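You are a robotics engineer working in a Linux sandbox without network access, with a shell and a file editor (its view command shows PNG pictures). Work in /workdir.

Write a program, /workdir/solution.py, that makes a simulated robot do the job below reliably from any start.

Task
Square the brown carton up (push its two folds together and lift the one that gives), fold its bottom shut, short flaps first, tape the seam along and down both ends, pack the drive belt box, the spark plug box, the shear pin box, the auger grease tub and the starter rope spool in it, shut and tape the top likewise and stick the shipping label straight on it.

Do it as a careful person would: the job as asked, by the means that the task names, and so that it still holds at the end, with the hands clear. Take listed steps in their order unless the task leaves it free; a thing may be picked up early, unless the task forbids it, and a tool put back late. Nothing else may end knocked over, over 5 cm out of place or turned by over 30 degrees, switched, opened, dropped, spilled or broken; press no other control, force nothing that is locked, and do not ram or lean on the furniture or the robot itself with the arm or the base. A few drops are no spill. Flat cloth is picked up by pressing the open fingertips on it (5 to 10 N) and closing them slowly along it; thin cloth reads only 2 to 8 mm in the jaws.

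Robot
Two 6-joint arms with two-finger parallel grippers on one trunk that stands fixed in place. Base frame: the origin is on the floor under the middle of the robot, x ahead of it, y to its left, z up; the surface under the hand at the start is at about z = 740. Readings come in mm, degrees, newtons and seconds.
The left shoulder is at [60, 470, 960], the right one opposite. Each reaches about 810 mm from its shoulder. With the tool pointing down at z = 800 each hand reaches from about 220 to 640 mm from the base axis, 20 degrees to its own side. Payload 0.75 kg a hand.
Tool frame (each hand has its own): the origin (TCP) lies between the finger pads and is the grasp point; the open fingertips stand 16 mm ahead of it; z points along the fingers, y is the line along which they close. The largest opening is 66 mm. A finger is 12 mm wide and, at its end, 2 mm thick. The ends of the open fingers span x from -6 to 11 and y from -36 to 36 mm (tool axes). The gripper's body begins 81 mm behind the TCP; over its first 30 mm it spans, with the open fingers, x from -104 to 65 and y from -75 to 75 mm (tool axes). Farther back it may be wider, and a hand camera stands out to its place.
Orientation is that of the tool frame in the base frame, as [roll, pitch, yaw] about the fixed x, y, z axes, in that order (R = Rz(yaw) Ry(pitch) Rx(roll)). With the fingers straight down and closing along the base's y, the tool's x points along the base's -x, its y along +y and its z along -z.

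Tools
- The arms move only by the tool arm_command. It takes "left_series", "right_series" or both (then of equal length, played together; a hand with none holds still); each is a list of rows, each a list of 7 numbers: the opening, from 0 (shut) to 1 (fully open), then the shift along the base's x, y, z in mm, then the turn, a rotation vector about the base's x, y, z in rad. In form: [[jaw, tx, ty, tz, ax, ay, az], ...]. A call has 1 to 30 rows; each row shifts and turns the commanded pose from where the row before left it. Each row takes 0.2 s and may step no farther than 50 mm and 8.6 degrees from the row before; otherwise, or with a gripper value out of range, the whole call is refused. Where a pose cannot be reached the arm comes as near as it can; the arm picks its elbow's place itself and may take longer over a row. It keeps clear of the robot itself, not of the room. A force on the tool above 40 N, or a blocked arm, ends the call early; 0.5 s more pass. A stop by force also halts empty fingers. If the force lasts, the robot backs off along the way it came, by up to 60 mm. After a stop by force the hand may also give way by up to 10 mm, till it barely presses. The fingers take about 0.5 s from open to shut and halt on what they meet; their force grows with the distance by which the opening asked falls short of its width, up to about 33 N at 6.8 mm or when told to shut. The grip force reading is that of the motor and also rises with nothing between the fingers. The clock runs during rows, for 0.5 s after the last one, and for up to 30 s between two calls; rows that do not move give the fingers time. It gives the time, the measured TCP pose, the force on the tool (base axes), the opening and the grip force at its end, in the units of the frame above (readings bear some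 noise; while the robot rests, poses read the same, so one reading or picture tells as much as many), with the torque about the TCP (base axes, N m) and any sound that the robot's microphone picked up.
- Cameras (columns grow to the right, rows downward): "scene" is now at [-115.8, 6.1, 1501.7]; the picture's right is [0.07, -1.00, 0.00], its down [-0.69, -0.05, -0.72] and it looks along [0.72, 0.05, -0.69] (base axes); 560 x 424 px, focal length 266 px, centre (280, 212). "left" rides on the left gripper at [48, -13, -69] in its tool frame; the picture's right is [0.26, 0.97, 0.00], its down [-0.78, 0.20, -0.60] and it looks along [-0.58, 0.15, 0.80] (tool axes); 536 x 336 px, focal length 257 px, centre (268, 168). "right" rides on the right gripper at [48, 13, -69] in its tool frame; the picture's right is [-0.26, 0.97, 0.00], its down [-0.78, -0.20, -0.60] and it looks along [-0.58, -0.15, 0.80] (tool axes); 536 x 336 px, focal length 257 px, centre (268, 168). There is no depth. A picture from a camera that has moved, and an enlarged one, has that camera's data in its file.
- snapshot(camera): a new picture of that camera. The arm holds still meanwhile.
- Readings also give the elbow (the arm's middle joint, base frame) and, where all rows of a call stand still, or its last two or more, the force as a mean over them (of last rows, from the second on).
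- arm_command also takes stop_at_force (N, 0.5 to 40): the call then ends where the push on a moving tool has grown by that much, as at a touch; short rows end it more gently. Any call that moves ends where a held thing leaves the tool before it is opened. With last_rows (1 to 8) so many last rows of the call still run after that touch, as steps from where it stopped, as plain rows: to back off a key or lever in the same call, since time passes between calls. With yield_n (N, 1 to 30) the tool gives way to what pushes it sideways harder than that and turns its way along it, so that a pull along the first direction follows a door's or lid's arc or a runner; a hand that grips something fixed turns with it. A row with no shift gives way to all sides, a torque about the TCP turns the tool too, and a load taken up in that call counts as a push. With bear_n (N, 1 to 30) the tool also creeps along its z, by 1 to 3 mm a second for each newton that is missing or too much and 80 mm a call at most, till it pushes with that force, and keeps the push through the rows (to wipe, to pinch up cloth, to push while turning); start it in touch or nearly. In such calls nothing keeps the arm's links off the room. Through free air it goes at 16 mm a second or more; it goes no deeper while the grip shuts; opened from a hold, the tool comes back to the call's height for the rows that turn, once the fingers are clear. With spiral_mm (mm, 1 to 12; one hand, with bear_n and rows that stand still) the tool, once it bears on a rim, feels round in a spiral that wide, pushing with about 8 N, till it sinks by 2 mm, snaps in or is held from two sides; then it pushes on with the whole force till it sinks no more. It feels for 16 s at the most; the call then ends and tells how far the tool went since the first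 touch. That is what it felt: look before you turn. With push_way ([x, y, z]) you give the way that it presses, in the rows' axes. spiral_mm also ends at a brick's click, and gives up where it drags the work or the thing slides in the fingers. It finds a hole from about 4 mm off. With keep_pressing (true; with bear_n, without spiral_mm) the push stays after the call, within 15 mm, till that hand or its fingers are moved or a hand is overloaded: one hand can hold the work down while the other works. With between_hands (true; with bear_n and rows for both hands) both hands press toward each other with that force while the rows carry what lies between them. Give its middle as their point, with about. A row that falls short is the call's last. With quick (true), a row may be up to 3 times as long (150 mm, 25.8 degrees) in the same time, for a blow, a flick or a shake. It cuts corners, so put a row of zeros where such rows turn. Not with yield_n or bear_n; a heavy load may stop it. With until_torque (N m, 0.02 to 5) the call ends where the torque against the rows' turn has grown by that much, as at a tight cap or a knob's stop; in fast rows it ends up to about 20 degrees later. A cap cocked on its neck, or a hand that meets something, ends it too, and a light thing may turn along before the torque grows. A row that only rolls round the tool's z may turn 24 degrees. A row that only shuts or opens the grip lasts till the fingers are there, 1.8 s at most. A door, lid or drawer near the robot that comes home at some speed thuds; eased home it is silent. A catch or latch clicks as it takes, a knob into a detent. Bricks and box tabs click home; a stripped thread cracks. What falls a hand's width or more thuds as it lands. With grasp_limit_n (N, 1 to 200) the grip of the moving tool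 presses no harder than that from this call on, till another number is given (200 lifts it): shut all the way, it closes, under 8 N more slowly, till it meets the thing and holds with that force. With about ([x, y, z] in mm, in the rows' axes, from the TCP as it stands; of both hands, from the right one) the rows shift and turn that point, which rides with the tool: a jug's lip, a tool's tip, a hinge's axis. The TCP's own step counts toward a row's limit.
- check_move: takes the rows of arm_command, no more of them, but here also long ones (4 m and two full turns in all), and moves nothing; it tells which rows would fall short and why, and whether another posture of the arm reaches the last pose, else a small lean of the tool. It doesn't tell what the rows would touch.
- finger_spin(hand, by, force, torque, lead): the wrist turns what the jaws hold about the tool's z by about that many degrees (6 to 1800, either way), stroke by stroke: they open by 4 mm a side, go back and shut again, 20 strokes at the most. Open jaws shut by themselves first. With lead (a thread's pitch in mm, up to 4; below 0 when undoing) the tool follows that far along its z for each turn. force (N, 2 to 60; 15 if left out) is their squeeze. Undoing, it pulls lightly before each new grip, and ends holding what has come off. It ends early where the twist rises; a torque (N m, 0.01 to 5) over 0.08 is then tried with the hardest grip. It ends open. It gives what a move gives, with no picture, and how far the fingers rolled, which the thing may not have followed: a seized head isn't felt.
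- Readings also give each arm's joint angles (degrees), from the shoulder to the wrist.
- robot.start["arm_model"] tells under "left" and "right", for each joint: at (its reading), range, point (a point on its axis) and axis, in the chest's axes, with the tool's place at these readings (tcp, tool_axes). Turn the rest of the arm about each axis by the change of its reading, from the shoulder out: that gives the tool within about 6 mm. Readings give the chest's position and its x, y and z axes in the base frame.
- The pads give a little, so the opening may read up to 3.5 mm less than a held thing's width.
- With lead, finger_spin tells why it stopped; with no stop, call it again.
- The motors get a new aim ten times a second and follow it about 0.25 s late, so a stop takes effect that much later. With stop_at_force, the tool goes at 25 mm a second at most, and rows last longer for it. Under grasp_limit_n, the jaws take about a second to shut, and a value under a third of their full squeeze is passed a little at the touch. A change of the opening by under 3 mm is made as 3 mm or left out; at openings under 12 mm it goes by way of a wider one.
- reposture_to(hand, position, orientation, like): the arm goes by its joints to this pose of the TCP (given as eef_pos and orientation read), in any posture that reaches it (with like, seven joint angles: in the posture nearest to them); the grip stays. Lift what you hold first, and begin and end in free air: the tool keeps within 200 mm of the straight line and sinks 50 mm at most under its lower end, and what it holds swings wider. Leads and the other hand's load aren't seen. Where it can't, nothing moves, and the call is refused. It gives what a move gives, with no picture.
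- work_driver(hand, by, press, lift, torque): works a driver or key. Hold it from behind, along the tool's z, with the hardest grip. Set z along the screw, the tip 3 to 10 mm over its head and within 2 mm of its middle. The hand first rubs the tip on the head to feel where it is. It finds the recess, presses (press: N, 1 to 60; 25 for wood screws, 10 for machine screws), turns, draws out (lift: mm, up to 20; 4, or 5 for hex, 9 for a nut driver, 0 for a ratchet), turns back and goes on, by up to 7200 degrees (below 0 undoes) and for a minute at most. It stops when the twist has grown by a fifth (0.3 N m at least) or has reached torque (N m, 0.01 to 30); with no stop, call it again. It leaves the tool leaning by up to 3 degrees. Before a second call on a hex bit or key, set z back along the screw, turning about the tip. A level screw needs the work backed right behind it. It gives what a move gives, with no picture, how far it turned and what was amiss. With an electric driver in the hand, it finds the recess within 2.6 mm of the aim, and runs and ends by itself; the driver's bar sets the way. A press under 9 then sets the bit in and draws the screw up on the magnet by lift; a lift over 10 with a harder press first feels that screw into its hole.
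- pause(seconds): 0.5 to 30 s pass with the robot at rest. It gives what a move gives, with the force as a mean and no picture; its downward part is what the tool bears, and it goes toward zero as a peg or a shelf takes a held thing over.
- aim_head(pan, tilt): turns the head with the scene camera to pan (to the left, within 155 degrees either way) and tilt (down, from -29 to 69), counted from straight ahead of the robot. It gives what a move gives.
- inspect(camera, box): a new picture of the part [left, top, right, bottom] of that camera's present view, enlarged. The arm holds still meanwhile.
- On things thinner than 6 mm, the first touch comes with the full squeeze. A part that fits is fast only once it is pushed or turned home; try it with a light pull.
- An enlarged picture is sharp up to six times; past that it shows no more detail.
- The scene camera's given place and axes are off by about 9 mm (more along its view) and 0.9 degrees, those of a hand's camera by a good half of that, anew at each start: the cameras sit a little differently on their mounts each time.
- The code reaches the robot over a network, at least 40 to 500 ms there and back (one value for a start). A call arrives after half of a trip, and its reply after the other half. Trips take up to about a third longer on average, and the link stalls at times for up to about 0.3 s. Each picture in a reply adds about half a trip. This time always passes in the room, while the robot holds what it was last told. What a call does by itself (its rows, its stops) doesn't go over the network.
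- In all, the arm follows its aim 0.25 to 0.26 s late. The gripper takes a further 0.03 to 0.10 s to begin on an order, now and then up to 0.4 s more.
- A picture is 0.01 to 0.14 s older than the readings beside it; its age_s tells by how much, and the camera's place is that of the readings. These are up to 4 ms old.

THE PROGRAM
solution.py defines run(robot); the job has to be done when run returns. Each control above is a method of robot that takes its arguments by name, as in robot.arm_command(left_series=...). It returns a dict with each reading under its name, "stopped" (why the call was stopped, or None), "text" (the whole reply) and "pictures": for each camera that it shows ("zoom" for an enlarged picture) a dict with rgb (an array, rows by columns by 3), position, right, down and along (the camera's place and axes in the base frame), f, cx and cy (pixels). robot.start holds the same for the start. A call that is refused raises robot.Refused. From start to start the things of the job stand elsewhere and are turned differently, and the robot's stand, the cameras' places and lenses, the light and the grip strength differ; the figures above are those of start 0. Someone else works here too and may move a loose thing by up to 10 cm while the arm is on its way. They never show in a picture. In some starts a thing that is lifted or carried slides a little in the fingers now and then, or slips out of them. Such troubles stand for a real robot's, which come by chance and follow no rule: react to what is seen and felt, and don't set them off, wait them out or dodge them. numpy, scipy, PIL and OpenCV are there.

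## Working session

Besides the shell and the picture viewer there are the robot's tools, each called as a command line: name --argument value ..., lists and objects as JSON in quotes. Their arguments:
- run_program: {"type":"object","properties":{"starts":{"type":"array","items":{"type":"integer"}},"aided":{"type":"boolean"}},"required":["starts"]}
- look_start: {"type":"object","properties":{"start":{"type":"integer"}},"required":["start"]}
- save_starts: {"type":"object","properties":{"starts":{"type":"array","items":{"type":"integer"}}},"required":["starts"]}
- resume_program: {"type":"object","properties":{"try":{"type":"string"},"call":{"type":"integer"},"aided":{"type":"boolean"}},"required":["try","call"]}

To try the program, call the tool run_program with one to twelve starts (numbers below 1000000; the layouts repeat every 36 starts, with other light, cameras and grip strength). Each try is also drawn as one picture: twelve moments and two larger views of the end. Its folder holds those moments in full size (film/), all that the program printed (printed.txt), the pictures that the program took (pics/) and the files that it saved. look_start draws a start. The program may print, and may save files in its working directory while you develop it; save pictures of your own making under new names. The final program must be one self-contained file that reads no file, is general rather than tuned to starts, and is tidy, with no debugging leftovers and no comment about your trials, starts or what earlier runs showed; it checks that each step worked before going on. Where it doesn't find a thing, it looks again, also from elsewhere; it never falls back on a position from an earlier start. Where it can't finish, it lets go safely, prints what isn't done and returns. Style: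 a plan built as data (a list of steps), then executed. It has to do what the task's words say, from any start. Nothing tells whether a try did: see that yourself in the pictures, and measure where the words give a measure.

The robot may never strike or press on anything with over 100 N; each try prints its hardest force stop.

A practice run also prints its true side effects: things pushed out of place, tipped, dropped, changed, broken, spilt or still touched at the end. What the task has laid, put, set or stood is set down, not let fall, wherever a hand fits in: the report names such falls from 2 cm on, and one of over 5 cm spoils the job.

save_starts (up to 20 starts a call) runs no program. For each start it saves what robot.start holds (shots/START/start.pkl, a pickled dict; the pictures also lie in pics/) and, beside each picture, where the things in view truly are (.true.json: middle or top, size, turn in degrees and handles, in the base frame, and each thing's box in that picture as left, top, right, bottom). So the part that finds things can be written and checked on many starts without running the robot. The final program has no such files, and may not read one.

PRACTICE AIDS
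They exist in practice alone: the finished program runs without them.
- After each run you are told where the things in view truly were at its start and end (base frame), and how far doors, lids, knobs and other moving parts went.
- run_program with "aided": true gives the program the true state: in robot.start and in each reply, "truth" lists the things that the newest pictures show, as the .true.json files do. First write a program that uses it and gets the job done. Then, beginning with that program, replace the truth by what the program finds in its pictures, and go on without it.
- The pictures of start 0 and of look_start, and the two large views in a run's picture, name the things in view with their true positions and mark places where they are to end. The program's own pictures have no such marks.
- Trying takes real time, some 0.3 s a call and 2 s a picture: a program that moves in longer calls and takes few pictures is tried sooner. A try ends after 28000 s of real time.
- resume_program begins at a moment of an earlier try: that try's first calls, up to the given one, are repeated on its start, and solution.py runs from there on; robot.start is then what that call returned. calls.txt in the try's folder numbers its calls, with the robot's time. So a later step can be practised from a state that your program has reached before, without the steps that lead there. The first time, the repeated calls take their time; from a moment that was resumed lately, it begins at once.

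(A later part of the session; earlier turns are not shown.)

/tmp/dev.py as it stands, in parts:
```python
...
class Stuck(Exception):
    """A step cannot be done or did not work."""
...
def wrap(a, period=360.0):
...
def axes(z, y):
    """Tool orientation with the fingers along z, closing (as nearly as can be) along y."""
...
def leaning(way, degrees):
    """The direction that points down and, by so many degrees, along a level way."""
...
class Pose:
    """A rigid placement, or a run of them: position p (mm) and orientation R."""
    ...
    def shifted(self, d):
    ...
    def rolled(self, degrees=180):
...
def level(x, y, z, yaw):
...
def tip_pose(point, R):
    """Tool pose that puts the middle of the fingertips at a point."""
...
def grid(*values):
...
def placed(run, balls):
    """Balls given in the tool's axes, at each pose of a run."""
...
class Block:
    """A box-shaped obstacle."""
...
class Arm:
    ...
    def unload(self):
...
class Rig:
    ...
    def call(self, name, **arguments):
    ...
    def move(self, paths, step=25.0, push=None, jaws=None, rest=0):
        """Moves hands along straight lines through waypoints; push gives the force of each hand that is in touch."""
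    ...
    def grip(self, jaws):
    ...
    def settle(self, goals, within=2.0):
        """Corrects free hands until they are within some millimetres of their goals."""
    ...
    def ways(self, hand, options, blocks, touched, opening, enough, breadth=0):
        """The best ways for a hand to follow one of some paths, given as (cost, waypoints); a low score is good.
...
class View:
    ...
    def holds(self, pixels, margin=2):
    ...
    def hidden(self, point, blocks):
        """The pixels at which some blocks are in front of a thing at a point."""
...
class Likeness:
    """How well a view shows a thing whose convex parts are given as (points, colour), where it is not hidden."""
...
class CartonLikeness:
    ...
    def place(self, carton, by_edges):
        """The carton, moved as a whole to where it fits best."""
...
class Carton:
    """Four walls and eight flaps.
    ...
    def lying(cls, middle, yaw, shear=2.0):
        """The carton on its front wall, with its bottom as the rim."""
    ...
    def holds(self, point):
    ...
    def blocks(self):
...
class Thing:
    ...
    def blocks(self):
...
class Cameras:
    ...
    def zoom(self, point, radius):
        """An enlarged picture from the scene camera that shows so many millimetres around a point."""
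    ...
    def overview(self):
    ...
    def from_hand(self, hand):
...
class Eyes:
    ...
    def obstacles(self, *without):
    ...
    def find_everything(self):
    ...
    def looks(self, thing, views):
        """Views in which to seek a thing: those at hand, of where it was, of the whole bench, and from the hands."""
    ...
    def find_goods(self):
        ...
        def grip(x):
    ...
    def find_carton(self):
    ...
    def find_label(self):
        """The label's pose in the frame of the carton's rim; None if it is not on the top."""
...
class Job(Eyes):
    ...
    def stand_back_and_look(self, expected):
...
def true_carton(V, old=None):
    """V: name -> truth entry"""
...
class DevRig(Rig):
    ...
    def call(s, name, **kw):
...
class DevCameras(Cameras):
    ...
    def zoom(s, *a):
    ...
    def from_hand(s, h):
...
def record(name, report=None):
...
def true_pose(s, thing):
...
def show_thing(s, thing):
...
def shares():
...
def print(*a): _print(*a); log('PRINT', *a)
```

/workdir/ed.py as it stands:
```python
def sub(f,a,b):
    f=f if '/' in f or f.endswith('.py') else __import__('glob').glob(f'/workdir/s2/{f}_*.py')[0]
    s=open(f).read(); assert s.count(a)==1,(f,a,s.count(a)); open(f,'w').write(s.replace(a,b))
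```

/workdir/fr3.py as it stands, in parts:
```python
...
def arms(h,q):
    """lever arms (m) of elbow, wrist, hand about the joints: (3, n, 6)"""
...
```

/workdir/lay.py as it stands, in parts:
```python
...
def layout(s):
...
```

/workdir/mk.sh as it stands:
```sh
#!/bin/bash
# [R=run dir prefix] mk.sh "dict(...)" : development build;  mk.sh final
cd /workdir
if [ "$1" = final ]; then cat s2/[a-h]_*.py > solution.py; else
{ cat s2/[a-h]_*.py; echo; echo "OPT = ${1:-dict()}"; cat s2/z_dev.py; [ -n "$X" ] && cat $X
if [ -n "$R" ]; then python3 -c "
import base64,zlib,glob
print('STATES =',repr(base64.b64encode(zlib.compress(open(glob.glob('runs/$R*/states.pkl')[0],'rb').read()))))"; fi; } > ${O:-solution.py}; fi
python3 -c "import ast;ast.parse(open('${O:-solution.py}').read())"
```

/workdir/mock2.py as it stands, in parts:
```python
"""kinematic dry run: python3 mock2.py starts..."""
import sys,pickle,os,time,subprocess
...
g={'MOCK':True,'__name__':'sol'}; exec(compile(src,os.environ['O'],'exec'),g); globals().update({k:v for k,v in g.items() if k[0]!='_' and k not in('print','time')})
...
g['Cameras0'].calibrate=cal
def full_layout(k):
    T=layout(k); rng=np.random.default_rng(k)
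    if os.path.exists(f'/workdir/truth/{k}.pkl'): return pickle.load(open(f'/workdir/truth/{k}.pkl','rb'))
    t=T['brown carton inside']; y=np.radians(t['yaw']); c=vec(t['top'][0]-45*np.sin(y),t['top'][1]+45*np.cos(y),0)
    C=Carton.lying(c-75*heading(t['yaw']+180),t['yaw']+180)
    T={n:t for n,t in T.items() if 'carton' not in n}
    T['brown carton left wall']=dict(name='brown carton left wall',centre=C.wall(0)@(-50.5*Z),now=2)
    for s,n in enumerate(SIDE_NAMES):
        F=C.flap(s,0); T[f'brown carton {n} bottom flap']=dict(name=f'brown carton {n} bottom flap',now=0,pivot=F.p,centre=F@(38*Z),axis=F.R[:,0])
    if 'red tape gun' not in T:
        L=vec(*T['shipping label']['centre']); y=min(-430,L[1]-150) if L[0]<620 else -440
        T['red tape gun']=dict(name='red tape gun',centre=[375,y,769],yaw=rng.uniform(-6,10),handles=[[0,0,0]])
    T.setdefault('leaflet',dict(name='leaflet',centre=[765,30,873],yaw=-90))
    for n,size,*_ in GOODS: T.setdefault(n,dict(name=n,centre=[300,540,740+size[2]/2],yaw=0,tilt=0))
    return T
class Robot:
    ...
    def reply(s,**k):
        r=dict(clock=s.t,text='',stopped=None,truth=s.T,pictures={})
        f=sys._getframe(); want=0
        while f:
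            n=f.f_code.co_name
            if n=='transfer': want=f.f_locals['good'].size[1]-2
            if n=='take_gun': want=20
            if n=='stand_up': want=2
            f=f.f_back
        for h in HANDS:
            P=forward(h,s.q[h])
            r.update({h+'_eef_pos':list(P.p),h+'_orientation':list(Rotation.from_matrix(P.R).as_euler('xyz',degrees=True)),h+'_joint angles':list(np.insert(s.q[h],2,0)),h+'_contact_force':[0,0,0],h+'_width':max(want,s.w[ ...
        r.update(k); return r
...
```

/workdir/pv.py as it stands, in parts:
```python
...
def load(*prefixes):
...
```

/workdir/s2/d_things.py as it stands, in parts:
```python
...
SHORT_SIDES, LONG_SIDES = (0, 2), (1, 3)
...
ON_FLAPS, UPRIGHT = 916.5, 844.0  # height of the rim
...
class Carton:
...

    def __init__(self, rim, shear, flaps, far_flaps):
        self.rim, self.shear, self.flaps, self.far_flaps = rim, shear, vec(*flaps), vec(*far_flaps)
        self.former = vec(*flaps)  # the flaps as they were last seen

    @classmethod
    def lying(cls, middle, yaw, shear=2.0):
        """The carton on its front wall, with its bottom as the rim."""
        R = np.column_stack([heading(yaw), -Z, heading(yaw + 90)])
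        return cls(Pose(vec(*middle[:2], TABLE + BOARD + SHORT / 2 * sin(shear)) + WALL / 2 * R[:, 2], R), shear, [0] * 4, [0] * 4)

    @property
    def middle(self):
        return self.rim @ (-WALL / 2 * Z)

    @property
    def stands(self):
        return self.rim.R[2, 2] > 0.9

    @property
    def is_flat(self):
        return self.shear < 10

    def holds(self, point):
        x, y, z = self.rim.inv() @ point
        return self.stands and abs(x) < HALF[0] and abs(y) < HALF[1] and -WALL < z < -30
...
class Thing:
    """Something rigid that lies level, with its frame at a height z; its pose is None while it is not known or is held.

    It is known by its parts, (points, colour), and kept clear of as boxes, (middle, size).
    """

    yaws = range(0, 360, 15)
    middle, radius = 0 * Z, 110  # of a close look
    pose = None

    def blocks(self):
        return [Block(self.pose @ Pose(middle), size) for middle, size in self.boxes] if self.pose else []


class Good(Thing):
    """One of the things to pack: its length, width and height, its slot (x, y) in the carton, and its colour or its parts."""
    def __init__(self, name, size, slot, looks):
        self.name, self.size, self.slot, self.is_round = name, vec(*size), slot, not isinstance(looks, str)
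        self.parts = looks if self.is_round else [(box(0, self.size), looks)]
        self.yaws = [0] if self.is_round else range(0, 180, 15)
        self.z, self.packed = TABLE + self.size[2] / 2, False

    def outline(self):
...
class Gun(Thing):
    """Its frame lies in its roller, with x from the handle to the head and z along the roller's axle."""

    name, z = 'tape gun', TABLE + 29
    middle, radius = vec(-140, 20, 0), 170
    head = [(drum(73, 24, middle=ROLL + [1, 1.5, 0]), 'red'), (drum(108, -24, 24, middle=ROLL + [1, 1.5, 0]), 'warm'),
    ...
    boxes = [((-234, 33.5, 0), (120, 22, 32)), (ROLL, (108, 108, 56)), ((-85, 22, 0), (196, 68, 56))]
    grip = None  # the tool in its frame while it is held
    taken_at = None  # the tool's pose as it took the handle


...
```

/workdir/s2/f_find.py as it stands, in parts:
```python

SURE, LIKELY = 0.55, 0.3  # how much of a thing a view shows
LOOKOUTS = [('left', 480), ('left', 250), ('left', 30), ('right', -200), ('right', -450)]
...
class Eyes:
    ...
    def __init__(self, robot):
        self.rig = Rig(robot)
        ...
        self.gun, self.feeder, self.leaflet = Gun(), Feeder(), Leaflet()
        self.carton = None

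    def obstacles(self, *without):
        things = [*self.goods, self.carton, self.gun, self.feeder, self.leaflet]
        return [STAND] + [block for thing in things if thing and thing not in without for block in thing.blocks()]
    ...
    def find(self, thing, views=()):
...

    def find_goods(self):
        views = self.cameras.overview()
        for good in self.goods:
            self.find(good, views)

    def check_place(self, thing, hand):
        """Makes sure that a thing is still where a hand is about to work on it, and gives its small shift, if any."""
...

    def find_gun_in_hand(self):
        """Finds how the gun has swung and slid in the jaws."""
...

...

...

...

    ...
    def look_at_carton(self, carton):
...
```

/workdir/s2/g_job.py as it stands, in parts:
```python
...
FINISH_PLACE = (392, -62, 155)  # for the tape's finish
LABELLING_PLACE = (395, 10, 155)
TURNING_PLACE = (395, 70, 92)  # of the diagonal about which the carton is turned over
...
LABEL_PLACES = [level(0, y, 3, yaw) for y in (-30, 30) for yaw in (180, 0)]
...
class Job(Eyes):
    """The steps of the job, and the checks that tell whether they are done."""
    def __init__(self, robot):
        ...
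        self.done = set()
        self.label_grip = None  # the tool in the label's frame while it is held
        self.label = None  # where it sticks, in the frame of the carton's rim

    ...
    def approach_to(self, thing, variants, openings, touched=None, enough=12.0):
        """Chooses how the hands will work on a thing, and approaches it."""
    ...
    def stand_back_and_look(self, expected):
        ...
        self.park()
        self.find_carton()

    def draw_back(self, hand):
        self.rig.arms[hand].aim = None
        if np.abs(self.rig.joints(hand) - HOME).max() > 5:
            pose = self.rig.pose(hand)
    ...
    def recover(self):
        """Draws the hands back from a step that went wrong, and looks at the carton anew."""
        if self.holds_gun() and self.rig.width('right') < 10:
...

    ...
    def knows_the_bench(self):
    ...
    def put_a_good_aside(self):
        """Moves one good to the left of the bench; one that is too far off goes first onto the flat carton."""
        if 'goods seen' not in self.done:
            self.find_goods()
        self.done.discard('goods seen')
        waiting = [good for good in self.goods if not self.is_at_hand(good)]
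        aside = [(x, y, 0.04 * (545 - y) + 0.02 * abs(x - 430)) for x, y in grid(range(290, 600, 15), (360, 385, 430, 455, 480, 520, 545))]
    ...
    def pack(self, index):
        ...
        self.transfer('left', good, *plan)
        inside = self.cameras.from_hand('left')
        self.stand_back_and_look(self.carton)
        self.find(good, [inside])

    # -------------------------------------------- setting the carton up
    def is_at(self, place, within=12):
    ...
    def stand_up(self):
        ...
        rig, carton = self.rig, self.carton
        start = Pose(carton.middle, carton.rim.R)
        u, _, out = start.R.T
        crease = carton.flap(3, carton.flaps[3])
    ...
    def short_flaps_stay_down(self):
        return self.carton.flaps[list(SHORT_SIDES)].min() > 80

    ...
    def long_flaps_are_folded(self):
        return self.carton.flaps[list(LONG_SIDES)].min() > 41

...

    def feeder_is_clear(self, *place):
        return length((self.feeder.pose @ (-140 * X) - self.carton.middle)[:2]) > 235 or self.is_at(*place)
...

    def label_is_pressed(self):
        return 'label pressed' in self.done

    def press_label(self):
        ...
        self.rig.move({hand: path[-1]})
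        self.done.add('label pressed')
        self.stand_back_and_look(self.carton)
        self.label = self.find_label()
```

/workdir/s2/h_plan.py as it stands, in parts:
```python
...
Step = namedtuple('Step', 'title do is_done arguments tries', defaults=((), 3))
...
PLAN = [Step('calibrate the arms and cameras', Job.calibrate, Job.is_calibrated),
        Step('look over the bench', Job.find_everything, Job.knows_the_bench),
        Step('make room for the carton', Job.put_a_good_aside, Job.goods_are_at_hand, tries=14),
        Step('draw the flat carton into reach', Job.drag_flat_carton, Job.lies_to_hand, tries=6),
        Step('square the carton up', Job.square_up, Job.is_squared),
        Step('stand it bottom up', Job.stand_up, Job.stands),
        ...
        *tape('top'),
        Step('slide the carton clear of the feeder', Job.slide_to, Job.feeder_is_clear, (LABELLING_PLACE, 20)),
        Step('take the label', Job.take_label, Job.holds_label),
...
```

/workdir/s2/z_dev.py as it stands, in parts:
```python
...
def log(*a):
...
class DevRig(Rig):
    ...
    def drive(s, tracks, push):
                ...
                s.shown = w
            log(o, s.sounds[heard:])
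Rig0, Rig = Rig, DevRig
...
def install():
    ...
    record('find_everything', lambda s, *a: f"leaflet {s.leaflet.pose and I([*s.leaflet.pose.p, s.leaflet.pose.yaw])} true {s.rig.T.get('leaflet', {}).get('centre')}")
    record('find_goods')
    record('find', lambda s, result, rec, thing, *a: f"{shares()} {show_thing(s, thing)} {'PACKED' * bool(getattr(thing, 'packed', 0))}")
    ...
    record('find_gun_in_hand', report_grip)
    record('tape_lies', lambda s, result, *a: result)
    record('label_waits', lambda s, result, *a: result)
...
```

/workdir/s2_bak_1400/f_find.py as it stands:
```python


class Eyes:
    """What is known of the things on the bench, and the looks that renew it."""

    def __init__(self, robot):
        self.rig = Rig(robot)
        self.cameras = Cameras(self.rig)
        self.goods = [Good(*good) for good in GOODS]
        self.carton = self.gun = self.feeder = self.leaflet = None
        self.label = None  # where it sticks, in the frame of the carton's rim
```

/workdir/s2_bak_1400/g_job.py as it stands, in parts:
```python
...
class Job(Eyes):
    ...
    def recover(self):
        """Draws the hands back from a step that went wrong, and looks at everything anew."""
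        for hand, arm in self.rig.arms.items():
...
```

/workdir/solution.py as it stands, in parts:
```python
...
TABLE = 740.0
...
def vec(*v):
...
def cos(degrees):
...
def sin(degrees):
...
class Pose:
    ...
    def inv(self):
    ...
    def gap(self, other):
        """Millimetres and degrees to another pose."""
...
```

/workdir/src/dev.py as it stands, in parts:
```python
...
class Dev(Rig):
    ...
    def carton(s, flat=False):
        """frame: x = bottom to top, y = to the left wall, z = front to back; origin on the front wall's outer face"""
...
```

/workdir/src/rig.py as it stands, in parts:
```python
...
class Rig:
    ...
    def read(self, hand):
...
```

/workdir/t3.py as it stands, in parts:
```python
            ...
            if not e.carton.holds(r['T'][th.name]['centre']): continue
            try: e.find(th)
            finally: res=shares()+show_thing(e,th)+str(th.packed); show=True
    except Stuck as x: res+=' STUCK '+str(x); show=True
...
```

View /tmp/a.png

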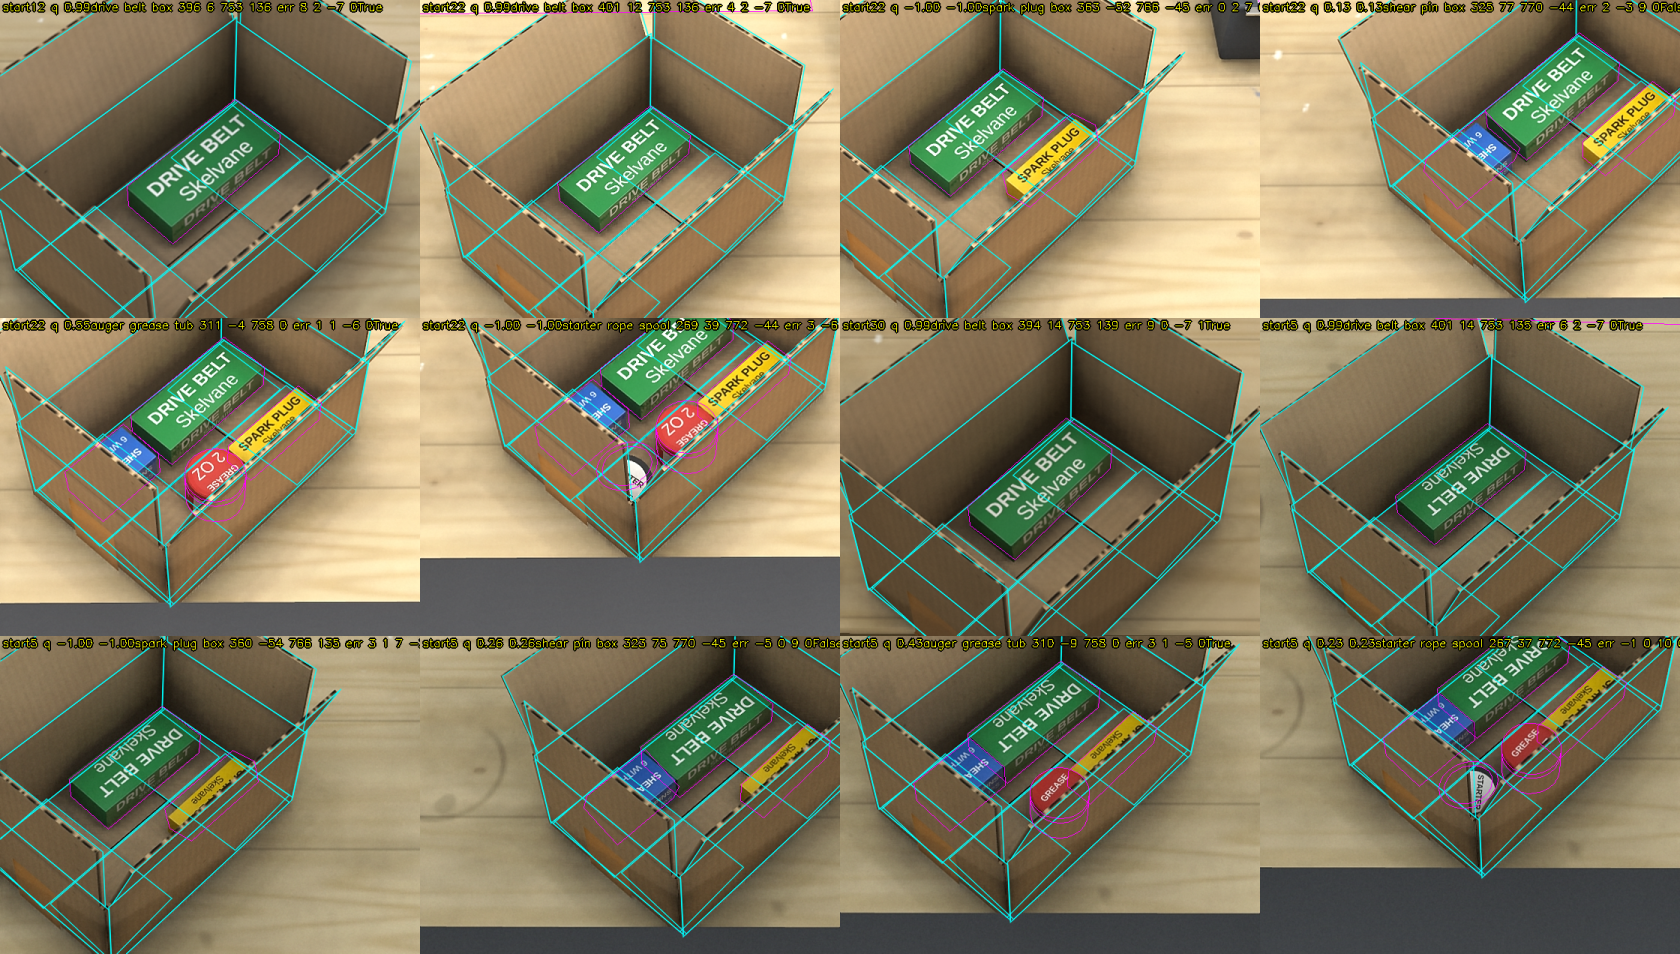

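```bash
cd /workdir; python3 - <<'EOF'
from ed import sub
s=open('s2/f_find.py').read()
a=s.index("    def check_place(self, thing, hand):"); b=s.index("    def find_gun_in_hand(self):")
s=s[:a]+'''    def shows_in_carton(self, good):
        view = self.cameras.zoom(good.pose.p, 110)
        return Likeness(view, good.parts, view.hidden(good.pose.p, self.carton.blocks())).fit(good.pose).share > GLIMPSED

    def check_place(self, thing, hand):
        """Makes sure that a thing is still where a hand is about to work on it, and gives its small shift, if any.

        Glare or the arm can spoil this look; so it does not count for a place at which a free look has since found the thing.
        """
        was = thing.pose
        if self.doubted and max(self.doubted.gap(was)) < 3:
            return Pose(0 * Z)
        if thing is self.carton:
            likeness = self.look_at_carton(thing)
            seen, within = Sighting(1, likeness.place(likeness.place(thing, False), True).pose), vec(8, 4)
        else:
            view = self.cameras.from_hand(hand) if thing in self.goods else self.cameras.zoom(was @ thing.middle, thing.radius)
            seen, within = Likeness(view, thing.parts).fit(was, len(thing.yaws) > 1), vec(15, 10)
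        if seen.share < LIKELY or any(was.gap(seen.pose) > within):
            self.doubted = was
            raise Stuck(f'the {thing.name} seems to have been moved')
        if thing is not self.carton and any(was.gap(seen.pose) > vec(6, 4)):
            thing.pose = seen.pose
        return thing.pose @ was.inv()

'''+s[b:]
open('s2/f_find.py','w').write(s)
sub('f',"SURE, LIKELY = 0.55, 0.3 ","SURE, LIKELY, GLIMPSED = 0.55, 0.3, 0.07 ")
sub('f',"""        self.carton = None

""","""        self.carton = None
        self.doubted = None  # the pose of a thing that a look from close by did not bear out

""")
sub('d',"""    def __init__(self, rim, shear, flaps, far_flaps):
""","""    name = 'carton'

    def __init__(self, rim, shear, flaps, far_flaps):
""")
sub('d',"""    @property
    def stands(self):
""","""    @property
    def pose(self):
        return Pose(self.middle, self.rim.R)

    @property
    def stands(self):
""")
sub('g',"        start = Pose(carton.middle, carton.rim.R)\n","        start = carton.pose\n")
sub('g',"""        inside = self.cameras.from_hand('left')
        self.stand_back_and_look(self.carton)
        self.find(good, [inside])
""","""        self.stand_back_and_look(self.carton)
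        good.packed = self.shows_in_carton(good)
""")
sub('g',"list(LONG_SIDES)].min() > 41","list(LONG_SIDES)].min() > 38")
sub('g',"list(SHORT_SIDES)].min() > 80","list(SHORT_SIDES)].min() > 76")
sub('z',"    record('tape_lies',","    record('shows_in_carton', lambda s, result, rec, thing: f'{result} {show_thing(s, thing)}')\n    record('tape_lies',")
sub('t3.py',"""            try: e.find(th)
            finally: res=shares()+show_thing(e,th)+str(th.packed); show=True""","""            w=e.V[0]; res=[round(Likeness(w,g.parts,w.hidden(th.pose.p,e.carton.blocks())).fit(th.pose).share,2) for g in e.goods], th.name""")
EOF
python3 t3.py find_goods
```

```text
082_start12 pack the drive belt box ([0.97, 0.0, 0.0, -0.01, -0.75], 'drive belt box') 0.2s
082_start22 pack the drive belt box ([0.97, -0.32, 0.0, -0.0, -0.91], 'drive belt box') 0.2s
082_start22 pack the spark plug box ([0.0, 0.47, 0.0, -0.0, 0.0], 'spark plug box') 0.2s
082_start22 pack the shear pin box ([0.96, 0.0, 0.22, 0.0, 0.0], 'shear pin box') 0.2s
082_start22 pack the auger grease tub ([-0.06, 0.38, -0.0, 0.54, 0.0], 'auger grease tub') 0.2s
082_start22 pack the starter rope spool ([-0.11, 0.0, -0.06, 0.0, 0.21], 'starter rope spool') 0.2s
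082_start30 pack the drive belt box ([0.98, 0.0, 0.0, -0.0, -0.8], 'drive belt box') 0.2s
082_start5 pack the drive belt box ([0.97, 0.0, 0.0, -0.0, -0.91], 'drive belt box') 0.2s
082_start5 pack the spark plug box ([-0.12, 0.34, -0.06, -0.06, 0.0], 'spark plug box') 0.2s
082_start5 pack the shear pin box ([0.88, -0.11, 0.32, 0.0, 0.0], 'shear pin box') 0.1s
082_start5 pack the auger grease tub ([-0.05, 0.24, -0.0, 0.42, 0.0], 'auger grease tub') 0.2s
082_start5 pack the starter rope spool ([-0.1, 0.0, -0.06, 0.0, 0.27], 'starter rope spool') 0.2s
```

```bash
cd /workdir; python3 - <<'EOF'
from ed import sub
sub('f',"""        was = thing.pose
        if self.doubted and max(self.doubted.gap(was)) < 3:
""","""        was, doubted, self.doubted = thing.pose, self.doubted, None
        if doubted and max(doubted.gap(was)) < 3:
""")
sub('mock2.py',"def full_layout(k):","""def m_everything(s):
    T=s.rig.T
    for t in (s.gun,s.feeder,*s.goods): t.pose=true_pose(s,t)
    C=true_carton(T); s.carton=Carton.lying(C.middle,C.rim.yaw); t=T['leaflet']; s.leaflet.pose=level(*t['centre'][:2],TABLE,t['yaw']+90)@Pose(-90*X)
    if os.environ.get('LOOK'): list(s.looks(s.gun,[]))
def m_find(s,t,views=()):
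    t.packed=s.carton.holds(t.pose.p)
    if os.environ.get('LOOK') and t is s.goods[4] and s.carton.stands: list(s.looks(t,[]))
for n,f in dict(find_everything=m_everything,find=m_find,find_goods=lambda s:0,check_place=lambda s,*a:Pose(0*Z),find_carton=lambda s:0,find_gun_in_hand=lambda s:0,tape_lies=lambda s,p:True,
    label_waits=lambda s,h:False,find_label=lambda s:LABEL_PLACES[0],shows_in_carton=lambda s,x:True).items():
    old=getattr(Job,n); f.__name__=n; setattr(Job,n,f); PLAN[:]=[p._replace(do=f) if p.do is old else p for p in PLAN]
g['install']=lambda:0
def full_layout(k):""")
sub('mock2.py',"truth=s.T,pictures={})","truth=s.T,pictures={},heard='rip')")
sub('mock2.py',"if n=='transfer'","if n in('transfer','set_down')")
sub('z',"log(o, s.sounds[heard:])","log(o, s.sounds[heard:] * ('MOCK' not in globals()))")
EOF
(LOOK=1 python3 mock2.py 22 5 & LOOK=1 python3 mock2.py 12 30; wait)
```

```text
-- 22
-- 12
Trouble as I lay the label on the carton: the hands cannot get there.
NOT DONE lay the label on the carton
   sim 1098 real 14
-- 5
CRASH in look over the bench ile "/workdir/mock2.py", line 17, in m_everything
    C=true_carton(T); s.carton=Carton.lying(C.middle,C.rim.yaw); t=T['leaflet']; s.leaflet.pose=level(*t['centre'][:2],TABLE,t['yaw']+90)@Pose(-90*X)
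                                                                   ~^^^^^^^^^^^
KeyError: 'leaflet'

   sim 43 real 0
ALL DONE
   sim 1142 real 18
-- 30
ALL DONE
   sim 1166 real 13
```

```bash
cd /workdir; python3 - <<'EOF'
from ed import sub
sub('mock2.py',"return pickle.load(open(f'/workdir/truth/{k}.pkl','rb'))","return {'leaflet':dict(name='leaflet',centre=[[810,25],[800,-56],[755,132],[705,-132],[795,-60],[760,-44]][k]+[873],yaw=-90),**pickle.load(open(f'/workdir/truth/{k}.pkl','rb'))}")
EOF
cat > scan_label.py <<'EOF'
from mock2 import *
r=Robot(22); job=Job(r); os.chdir('/tmp'); g['log']=lambda *a:0
job.rig.call('pause',seconds=1); job.find_everything(); job.leaflet.pose=level(600,0,TABLE,0)
for x in job.goods: x.packed=True
def lay(grip,carton):
    def hinged(angle, back=0, up=0): return grip.shifted(vec(99 * (1 - cos(angle)) - back, 0, 99 * sin(angle) + up))
    stroke = [hinged(36, up=40), *map(hinged, (36, 25, 14, 4)), hinged(4, up=5), hinged(4, 30, 5), hinged(4, 60, 50)]
    W=job.rig.ways('right',[(0,[carton.rim@place@p for p in stroke]) for place in LABEL_PLACES],job.obstacles(job.carton),carton.blocks(),0,20)
    return max([w.margin for w in W],default=0)
for yaw in (155,145,135,120,105):
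  print('yaw',yaw)
  for x in (350,395):
    for y in (-62,-20,20):
      C=Carton(level(x,y,UPRIGHT,yaw),90,[90]*4,[90]*4); o=''
      for tilt in (14,20,27,34):
        for roll in (0,180):
          o+=' | '+' '.join('%2d'%lay((level(-42,0,0,skew)@tip_pose(0*Z,axes(leaning(X,90-tilt),Z))).rolled(roll),C) for skew in (-24,0,24))
      print(x,'%4d'%y,o)
EOF
python3 scan_label.py; python3 - <<'EOF'
from lay import layout
import os,pickle
for k in range(36):
    T=layout(k) if k>5 else pickle.load(open(f'/workdir/truth/{k}.pkl','rb')); t=T['shipping label']; print(k,[round(v) for v in t['centre'][:2]],round(t['yaw']+90),end='; ')
EOF
```

```text
yaw 155
350  -62  |  5  0  0 |  5  0  0 | 11  0  0 | 11  0  0 | 20  0  0 | 20  0  0 | 20 12 11 | 20 12 11
350  -20  | 12  0  0 | 12  0  0 | 15  0  0 | 15  0  0 | 18  0  0 | 18  0  0 | 20  7 11 | 15  7 11
350   20  |  8  0  0 |  8  0  0 | 11  0  0 | 11  0  0 | 14  0  0 | 13  0  0 | 16  7 11 | 13  7 11
395  -62  |  0  6  3 |  0  6  3 |  7  9 10 |  7  9 10 | 12 11 14 | 12 12 14 | 15 15 20 | 15 15 20
395  -20  |  0  0  3 |  0  0  3 |  3  0 10 |  3  0 10 |  6  2 14 |  6  2 14 |  9 12 20 |  9 15 20
395   20  |  0  0  3 |  0  0  3 |  0  0 10 |  0  0 10 |  0  2 12 |  0  2 12 |  0  6 14 |  0  9 14
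yaw 145
350  -62  | 11  0  0 | 11  0  0 | 17 11  0 | 17 11  0 | 20 16  0 | 20 16  0 | 20 19 12 | 20 19 12
350  -20  | 18  4  0 | 18  4  0 | 20  8  0 | 20  8  0 | 20 11  0 | 20 11  0 | 20 15 12 | 20 15 12
350   20  | 17  0  0 | 17  0  0 | 20  1  0 | 20  1  0 | 20  5  0 | 20  5  0 | 20  8  7 | 20  8  7
395  -62  |  6  0 13 |  6  0 14 |  9  6 17 |  9  6 17 | 20  9 20 | 20  9 20 | 20 18 20 | 17 19 20
395  -20  |  5  0  6 |  5  0  6 | 15  0  8 | 15  0  8 | 19  1 11 | 16  1 11 | 20  6 13 | 19  6 13
395   20  | 10  0  0 | 10  0  0 | 13  0  0 | 13  0  0 | 16  0  0 | 16  0  0 | 18  0 13 | 18  0 13
yaw 135
350  -62  | 18  7  0 | 18  7  0 | 20 11  1 | 20 11  1 | 20 20  5 | 20 20  5 | 20 20 11 | 20 20 15
350  -20  | 18 14  0 | 18 14  0 | 20 17  0 | 20 17  0 | 20 20  3 | 20 20  3 | 20 20  8 | 20 16  8
350   20  | 18 11  0 | 18 11  0 | 20 14  0 | 20 14  0 | 20 17  0 | 20 15  0 | 20 20  0 | 20 13  0
395  -62  |  0  0  5 |  0  0  5 | 10  6  7 | 10  6  7 | 20 16 10 | 20 16 10 | 20 20 16 | 20 18 17
395  -20  | 12  6  0 | 12  6  0 | 15  9  0 | 15  9  0 | 20 13  3 | 20 13  3 | 20 16 11 | 20 12 15
395   20  | 18  1  0 | 18  1  0 | 20  4  0 | 20  4  0 | 20  8  0 | 20  8  0 | 20 11  0 | 20  6  0
yaw 120
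350  -62  | 18 20  7 | 18 20  7 | 20 20 16 | 20 20 16 | 20 20 20 | 20 20 20 | 20 20 20 | 20 20 20
350  -20  | 18 20 12 | 18 20 12 | 20 20 15 | 20 20 15 | 20 20 18 | 20 20 18 | 20 20 20 | 20 20 18
350   20  | 18 20  7 | 18 20  7 | 20 20 10 | 20 20 10 | 20 20 14 | 20 20 14 | 20 20 17 | 20 20 12
395  -62  | 18  0  0 | 18  0  0 | 20 11 10 | 20 11 10 | 20 20 15 | 20 20 15 | 20 20 18 | 20 20 18
395  -20  | 18  9  3 | 18  9  3 | 20 15  6 | 20 15  6 | 20 20 10 | 20 20 10 | 20 20 14 | 20 20 13
395   20  | 18 16  0 | 18 16  0 | 20 19  0 | 20 19  0 | 20 20  4 | 20 20  4 | 20 20  8 | 20 20  5
yaw 105
350  -62  | 18 20 13 | 18 20 14 | 20 20 18 | 20 20 18 | 20 20 20 | 20 20 20 | 20 20 20 | 20 20 20
350  -20  | 18 20 13 | 18 20 14 | 20 20 18 | 20 20 18 | 20 20 20 | 20 20 20 | 20 20 20 | 20 20 20
350   20  | 18 20 13 | 18 20 14 | 20 20 18 | 20 20 18 | 20 20 20 | 20 20 20 | 17 20 20 | 17 20 20
395  -62  | 18 20  2 | 18 20  2 | 20 20 13 | 20 20 13 | 20 20 20 | 20 20 20 | 20 20 20 | 20 20 18
395  -20  | 18 20 13 | 18 20 14 | 20 20 18 | 20 20 18 | 20 20 20 | 20 20 17 | 20 20 20 | 20 20 18
395   20  | 18 20 12 | 18 20 12 | 20 20 15 | 20 20 15 | 20 20 18 | 20 20 17 | 20 20 20 | 20 20 20
0 [565, -275] 0; 1 [565, -375] 0; 2 [514, -250] 12; 3 [451, -316] 10; 4 [609, -373] -15; 5 [436, -360] -9; 6 [515, -325] 0; 7 [517, -362] 18; 8 [612, -409] -11; 9 [584, -224] -23; 10 [571, -274] -8; 11 [703, -266] -5; 12 [565, -325] 0; 13 [618, -436] 19; 14 [565, -325] 0; 15 [587, -446] -20; 16 [580, -445] 16; 17 [653, -327] 8; 18 [567, -380] 2; 19 [553, -369] -2; 20 [501, -301] -13; 21 [565, -312] -1; 22 [515, -275] 0; 23 [508, -327] -36; 24 [515, -275] 0; 25 [581, -237] 18; 26 [645, -336] -31; 27 [559, -314] 24; 28 [474, -314] 4; 29 [551, -354] -10; 30 [615, -375] 0; 31 [508, -265] 13; 32 [460, -314] 10; 33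 [570, -353] -2; 34 [610, -383] 10; 35 [565, -425] 0; 
```

```bash
cd /workdir; python3 - <<'EOF'
from ed import sub
sub('d',"""    pose = None

    def blocks(self):
        return [Block(self.pose @ Pose(middle), size) for middle, size in self.boxes] if self.pose else []
""","""    pose = None
    grip = None  # the tool in its frame, once it is taken
    packed = False

    def blocks(self):
        return [Block(self.pose @ Pose(middle), size) for middle, size in self.boxes] if self.pose else []
""")
sub('d',"        self.z, self.packed = TABLE + self.size[2] / 2, False\n","        self.z = TABLE + self.size[2] / 2\n")
sub('d',"    grip = None  # the tool in its frame while it is held\n","")
sub('f',"""        self.find_carton()
        views = self.cameras.overview()
        for thing in (self.gun, self.feeder, *self.goods):
            self.find(thing, views)
""","""        self.find_carton()
        self.find_things()
""")
sub('f',"""    def find_goods(self):
        views = self.cameras.overview()
        for good in self.goods:
            self.find(good, views)
""","""    def find_things(self):
        views = self.cameras.overview()
        for thing in (*self.goods, self.gun, self.feeder):
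            if not (thing.packed or thing.grip):
                self.find(thing, views)
""")
sub('g',"""        if 'goods seen' not in self.done:
            self.find_goods()
        self.done.discard('goods seen')
""","""        if not self.knows_the_bench():
            self.find_things()
""")
sub('g',"""                self.find_goods()
                return self.done.add('goods seen')
""","""                return self.find_things()
""")
sub('g',"""            self.find_carton()

    def let_go""","""            self.find_carton()
            self.find_things()

    def let_go""")
sub('g',"and looks at the carton anew.","and looks at everything anew.")
sub('g',"        self.label_grip = None  # the tool in the label's frame while it is held\n","")
sub('g',"LABELLING_PLACE = (395, 10, 155)","LABELLING_PLACE = (358, 20, 124)")
s=open('s2/g_job.py').read()
a=s.index("    def feeder_is_clear("); b=s.index("    def label_is_pressed(")
s=s[:a]+'''    def laying(self, grip):
        """Ways to set the hanging end of a label on the top, let the rest down after it and draw the fingers out."""
        def hinged(angle, back=0, up=0):
            return grip.shifted(vec(99 * (1 - cos(angle)) - back, 0, 99 * sin(angle) + up))

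        stroke = [hinged(36, up=40), *map(hinged, (36, 25, 14, 4)), hinged(4, up=5), hinged(4, 30, 5), hinged(4, 60, 50)]
        return [(0, [self.carton.rim @ place @ pose for pose in stroke]) for place in LABEL_PLACES]

    def peeling(self):
        """Ways to peel the label off, with the grips in which it can also be laid where the carton stands."""
        options, blocks, panels = [], self.obstacles(self.carton), self.carton.blocks()
        for tilt, skew, roll in itertools.product((20, 27, 14, 34), (0, -12, 12, -24, 24), (0, 180)):
            path = [level(-42, 0, 0, skew) @ tip_pose(vec(x, 0, z), axes(leaning(X, 90 - tilt), Z)).rolled(roll)
                    for x, z in ((-43, 50), (-38, 3), (0, 0), (-3, 15), (-18, 110))]
            lays = self.rig.ways('right', self.laying(path[2]), blocks, panels, 0, 12)
            if lays and lays[0].margin > 5:
                options.append((0.3 * abs(tilt - 20) + 0.3 * abs(skew) - lays[0].margin, [self.feeder.pose @ pose for pose in path]))
        return options

    def can_be_labelled(self, *place):
        ways = self.rig.ways('right', self.peeling(), self.obstacles(self.feeder), self.feeder.blocks(), 24, 12)
        return bool(ways) and ways[0].score < -12 or self.is_at(*place)

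    def holds_label(self):
        return self.feeder.grip is not None

    def take_label(self):
        """Pinches the end that stands out from the feeder, and peels the label off."""
        rig = self.rig
        self.find(self.feeder)
        path = self.approach_to(self.feeder, [{'right': self.peeling()}], 24)['right']
        rig.move({'right': path[1]}, step=15)
        rig.settle({'right': path[1]})
        rig.move({'right': path[2]}, step=8)
        rig.grip({'right': 0})
        rig.move({'right': path[3]}, step=5)
        rig.move({'right': path[4]}, step=10)
        if self.label_waits('right'):
            raise Stuck('the jaws have missed the label')
        self.feeder.grip = self.feeder.pose.inv() @ path[2]
        rig.arms['right'].held = placed(self.feeder.grip.inv(), grid([40], (-35, 0, 35), (-55, 0), [8]))

    def label_is_on(self):
        return self.label is not None

    def lay_label(self):
        rig = self.rig
        path = self.approach_to(self.carton, [{'right': self.laying(self.feeder.grip)}], 0)['right']
        rig.move({'right': path[1:5]}, step=6)
        rig.arms['right'].unload()
        rig.move({'right': path[5]}, jaws={'right': 12}, rest=4)
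        rig.move({'right': path[6]}, step=5)
        rig.move({'right': path[7]}, step=10)
        self.stand_back_and_look(self.carton)
        self.label = self.find_label()

'''+s[b:]
open('s2/g_job.py','w').write(s)
sub('g',"""    def label_is_pressed(self):
        return 'label pressed' in self.done
""","""    def label_is_pressed(self):
        return 'label pressed' in self.done and abs(wrap(self.label.yaw, 180)) < 10
""")
sub('g',"""        self.done.add('label pressed')
        self.stand_back_and_look(self.carton)
        self.label = self.find_label()
""","""        self.stand_back_and_look(self.carton)
        if self.find_label() is None:
            raise Stuck('the label has come off')
        self.done.add('label pressed')
""")
sub('h',"Step('slide the carton clear of the feeder', Job.slide_to, Job.feeder_is_clear, (LABELLING_PLACE, 20)),","Step('slide the carton into reach to label it', Job.slide_to, Job.can_be_labelled, (LABELLING_PLACE, 15), 5),")
sub('mock2.py',"find_goods=","find_things=")
sub('z',"record('find_goods')","record('find_things')")
EOF
(python3 mock2.py `seq 0 17` > /tmp/m1 & python3 mock2.py `seq 18 35` > /tmp/m2; wait); cat /tmp/m1 /tmp/m2 | tr '\n' ' ' | sed 's/--/\n--/g'; for k in `seq 0 35`; do sed -n '/to label it/,$p' /tmp/mock/$k/log.txt | grep choice | cut -c10-100 | sed "s/'[-0-9 ]*')//g" | tr -d '\n'; echo; done
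```

```text
-- 0 ALL DONE    sim 1010 real 17 
-- 1 ALL DONE    sim 1048 real 19 
-- 2 ALL DONE    sim 1021 real 17 
-- 3 ALL DONE    sim 1021 real 16 
-- 4 ALL DONE    sim 1037 real 14 
-- 5 ALL DONE    sim 1049 real 13 
-- 6 ALL DONE    sim 1004 real 15 
-- 7 ALL DONE    sim 1072 real 15 
-- 8 ALL DONE    sim 1054 real 14 
-- 9 ALL DONE    sim 1046 real 14 
-- 10 ALL DONE    sim 1006 real 12 
-- 11 ALL DONE    sim 1027 real 14 
-- 12 ALL DONE    sim 1028 real 15 
-- 13 ALL DONE    sim 1074 real 15 
-- 14 ALL DONE    sim 1048 real 14 
-- 15 ALL DONE    sim 1070 real 15 
-- 16 ALL DONE    sim 1067 real 19 
-- 17 ALL DONE    sim 1024 real 22 
-- 18 ALL DONE    sim 1070 real 19 
-- 19 ALL DONE    sim 1079 real 19 
-- 20 ALL DONE    sim 1041 real 17 
-- 21 ALL DONE    sim 1021 real 15 
-- 22 ALL DONE    sim 1009 real 15 
-- 23 ALL DONE    sim 1044 real 15 
-- 24 ALL DONE    sim 1008 real 17 
-- 25 ALL DONE    sim 1020 real 13 
-- 26 ALL DONE    sim 1038 real 16 
-- 27 ALL DONE    sim 1082 real 20 
-- 28 ALL DONE    sim 1006 real 14 
-- 29 ALL DONE    sim 1066 real 16 
-- 30 ALL DONE    sim 1052 real 15 
-- 31 ALL DONE    sim 1006 real 12 
-- 32 ALL DONE    sim 1025 real 14 
-- 33 ALL DONE    sim 1068 real 16 
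-- 34 ALL DONE    sim 1085 real 23 
-- 35 ALL DONE    sim 1098 real 22  {'right': (12, -20, } {'right': (12, -10, } {'right': (12, -11, }
 {'right': (12, -20, } {'right': (12, -11, } {'right': (12, -11, }
 {'right': (12, -20, } {'right': (12, -11, } {'right': (12, -11, }
 {'right': (12, -20, } {'right': (12, -11, } {'right': (12, -11, }
 {'right': (12, -20, } {'right': (12, -11, } {'right': (12, -11, }
 {'right': (12, -20, } {'right': (12, -11, } {'right': (12, -11, }
 {'right': (12, -20, } {'right': (12, -11, } {'right': (12, -11, }
 {'right': (12, -19, } {'right': (12, -11, } {'right': (12, -11, }
 {'right': (12, -20, } {'right': (12, -11, } {'right': (12, -11, }
 {'left': (12, -9, , 'right': (12, -11, } {'right': (12, -20, } {'right': (12, -11, } {'left': (12, -11, }
 {'right': (12, -20, } {'right': (12, -10, } {'right': (12, -11, }
 {'right': (12, -20, } {'right': (12, -11, } {'right': (12, -11, }
 {'right': (12, -20, } {'right': (12, -11, } {'right': (12, -11, }
 {'right': (10, -17, } {'right': (12, -10, } {'right': (12, -11, }
 {'right': (12, -20, } {'right': (12, -11, } {'right': (12, -11, }
 {'right': (8, -15, } {'right': (12, -11, } {'right': (12, -11, }
 {'right': (12, -20, } {'right': (12, -10, } {'right': (12, -11, }
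 {'right': (10, -13, } {'right': (12, -11, } {'right': (12, -11, }
 {'right': (12, -20, } {'right': (12, -11, } {'right': (12, -11, }
 {'right': (12, -20, } {'right': (12, -11, } {'right': (12, -11, }
 {'right': (12, -20, } {'right': (12, -11, } {'right': (12, -11, }
 {'right': (12, -20, } {'right': (12, -11, } {'right': (12, -11, }
 {'right': (12, -20, } {'right': (12, -11, } {'right': (12, -11, }
 {'right': (12, -20, } {'right': (12, -10, } {'right': (12, -11, }
 {'right': (12, -20, } {'right': (12, -11, } {'right': (12, -11, }
 {'right': (12, -19, } {'right': (10, -7, } {'right': (12, -11, }
 {'right': (12, -21, } {'right': (12, -11, } {'right': (12, -11, }
 {'right': (12, -15, } {'right': (12, -10, } {'right': (12, -11, }
 {'right': (12, -20, } {'right': (12, -11, } {'right': (12, -11, }
 {'right': (12, -20, } {'right': (12, -11, } {'right': (12, -11, }
 {'right': (12, -20, } {'right': (12, -11, } {'right': (12, -11, }
 {'right': (12, -20, } {'right': (12, -11, } {'right': (12, -11, }
 {'right': (12, -20, } {'right': (12, -11, } {'right': (12, -11, }
 {'right': (12, -20, } {'right': (12, -11, } {'right': (12, -11, }
 {'right': (12, -19, } {'right': (10, -8, } {'right': (12, -11, }
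 {'right': (12, -19, } {'right': (12, -10, } {'right': (12, -11, }
```

```bash
cd /workdir; ./mk.sh "dict()"; cp -r s2 s2_bak_084
```

```text
(no output)
```

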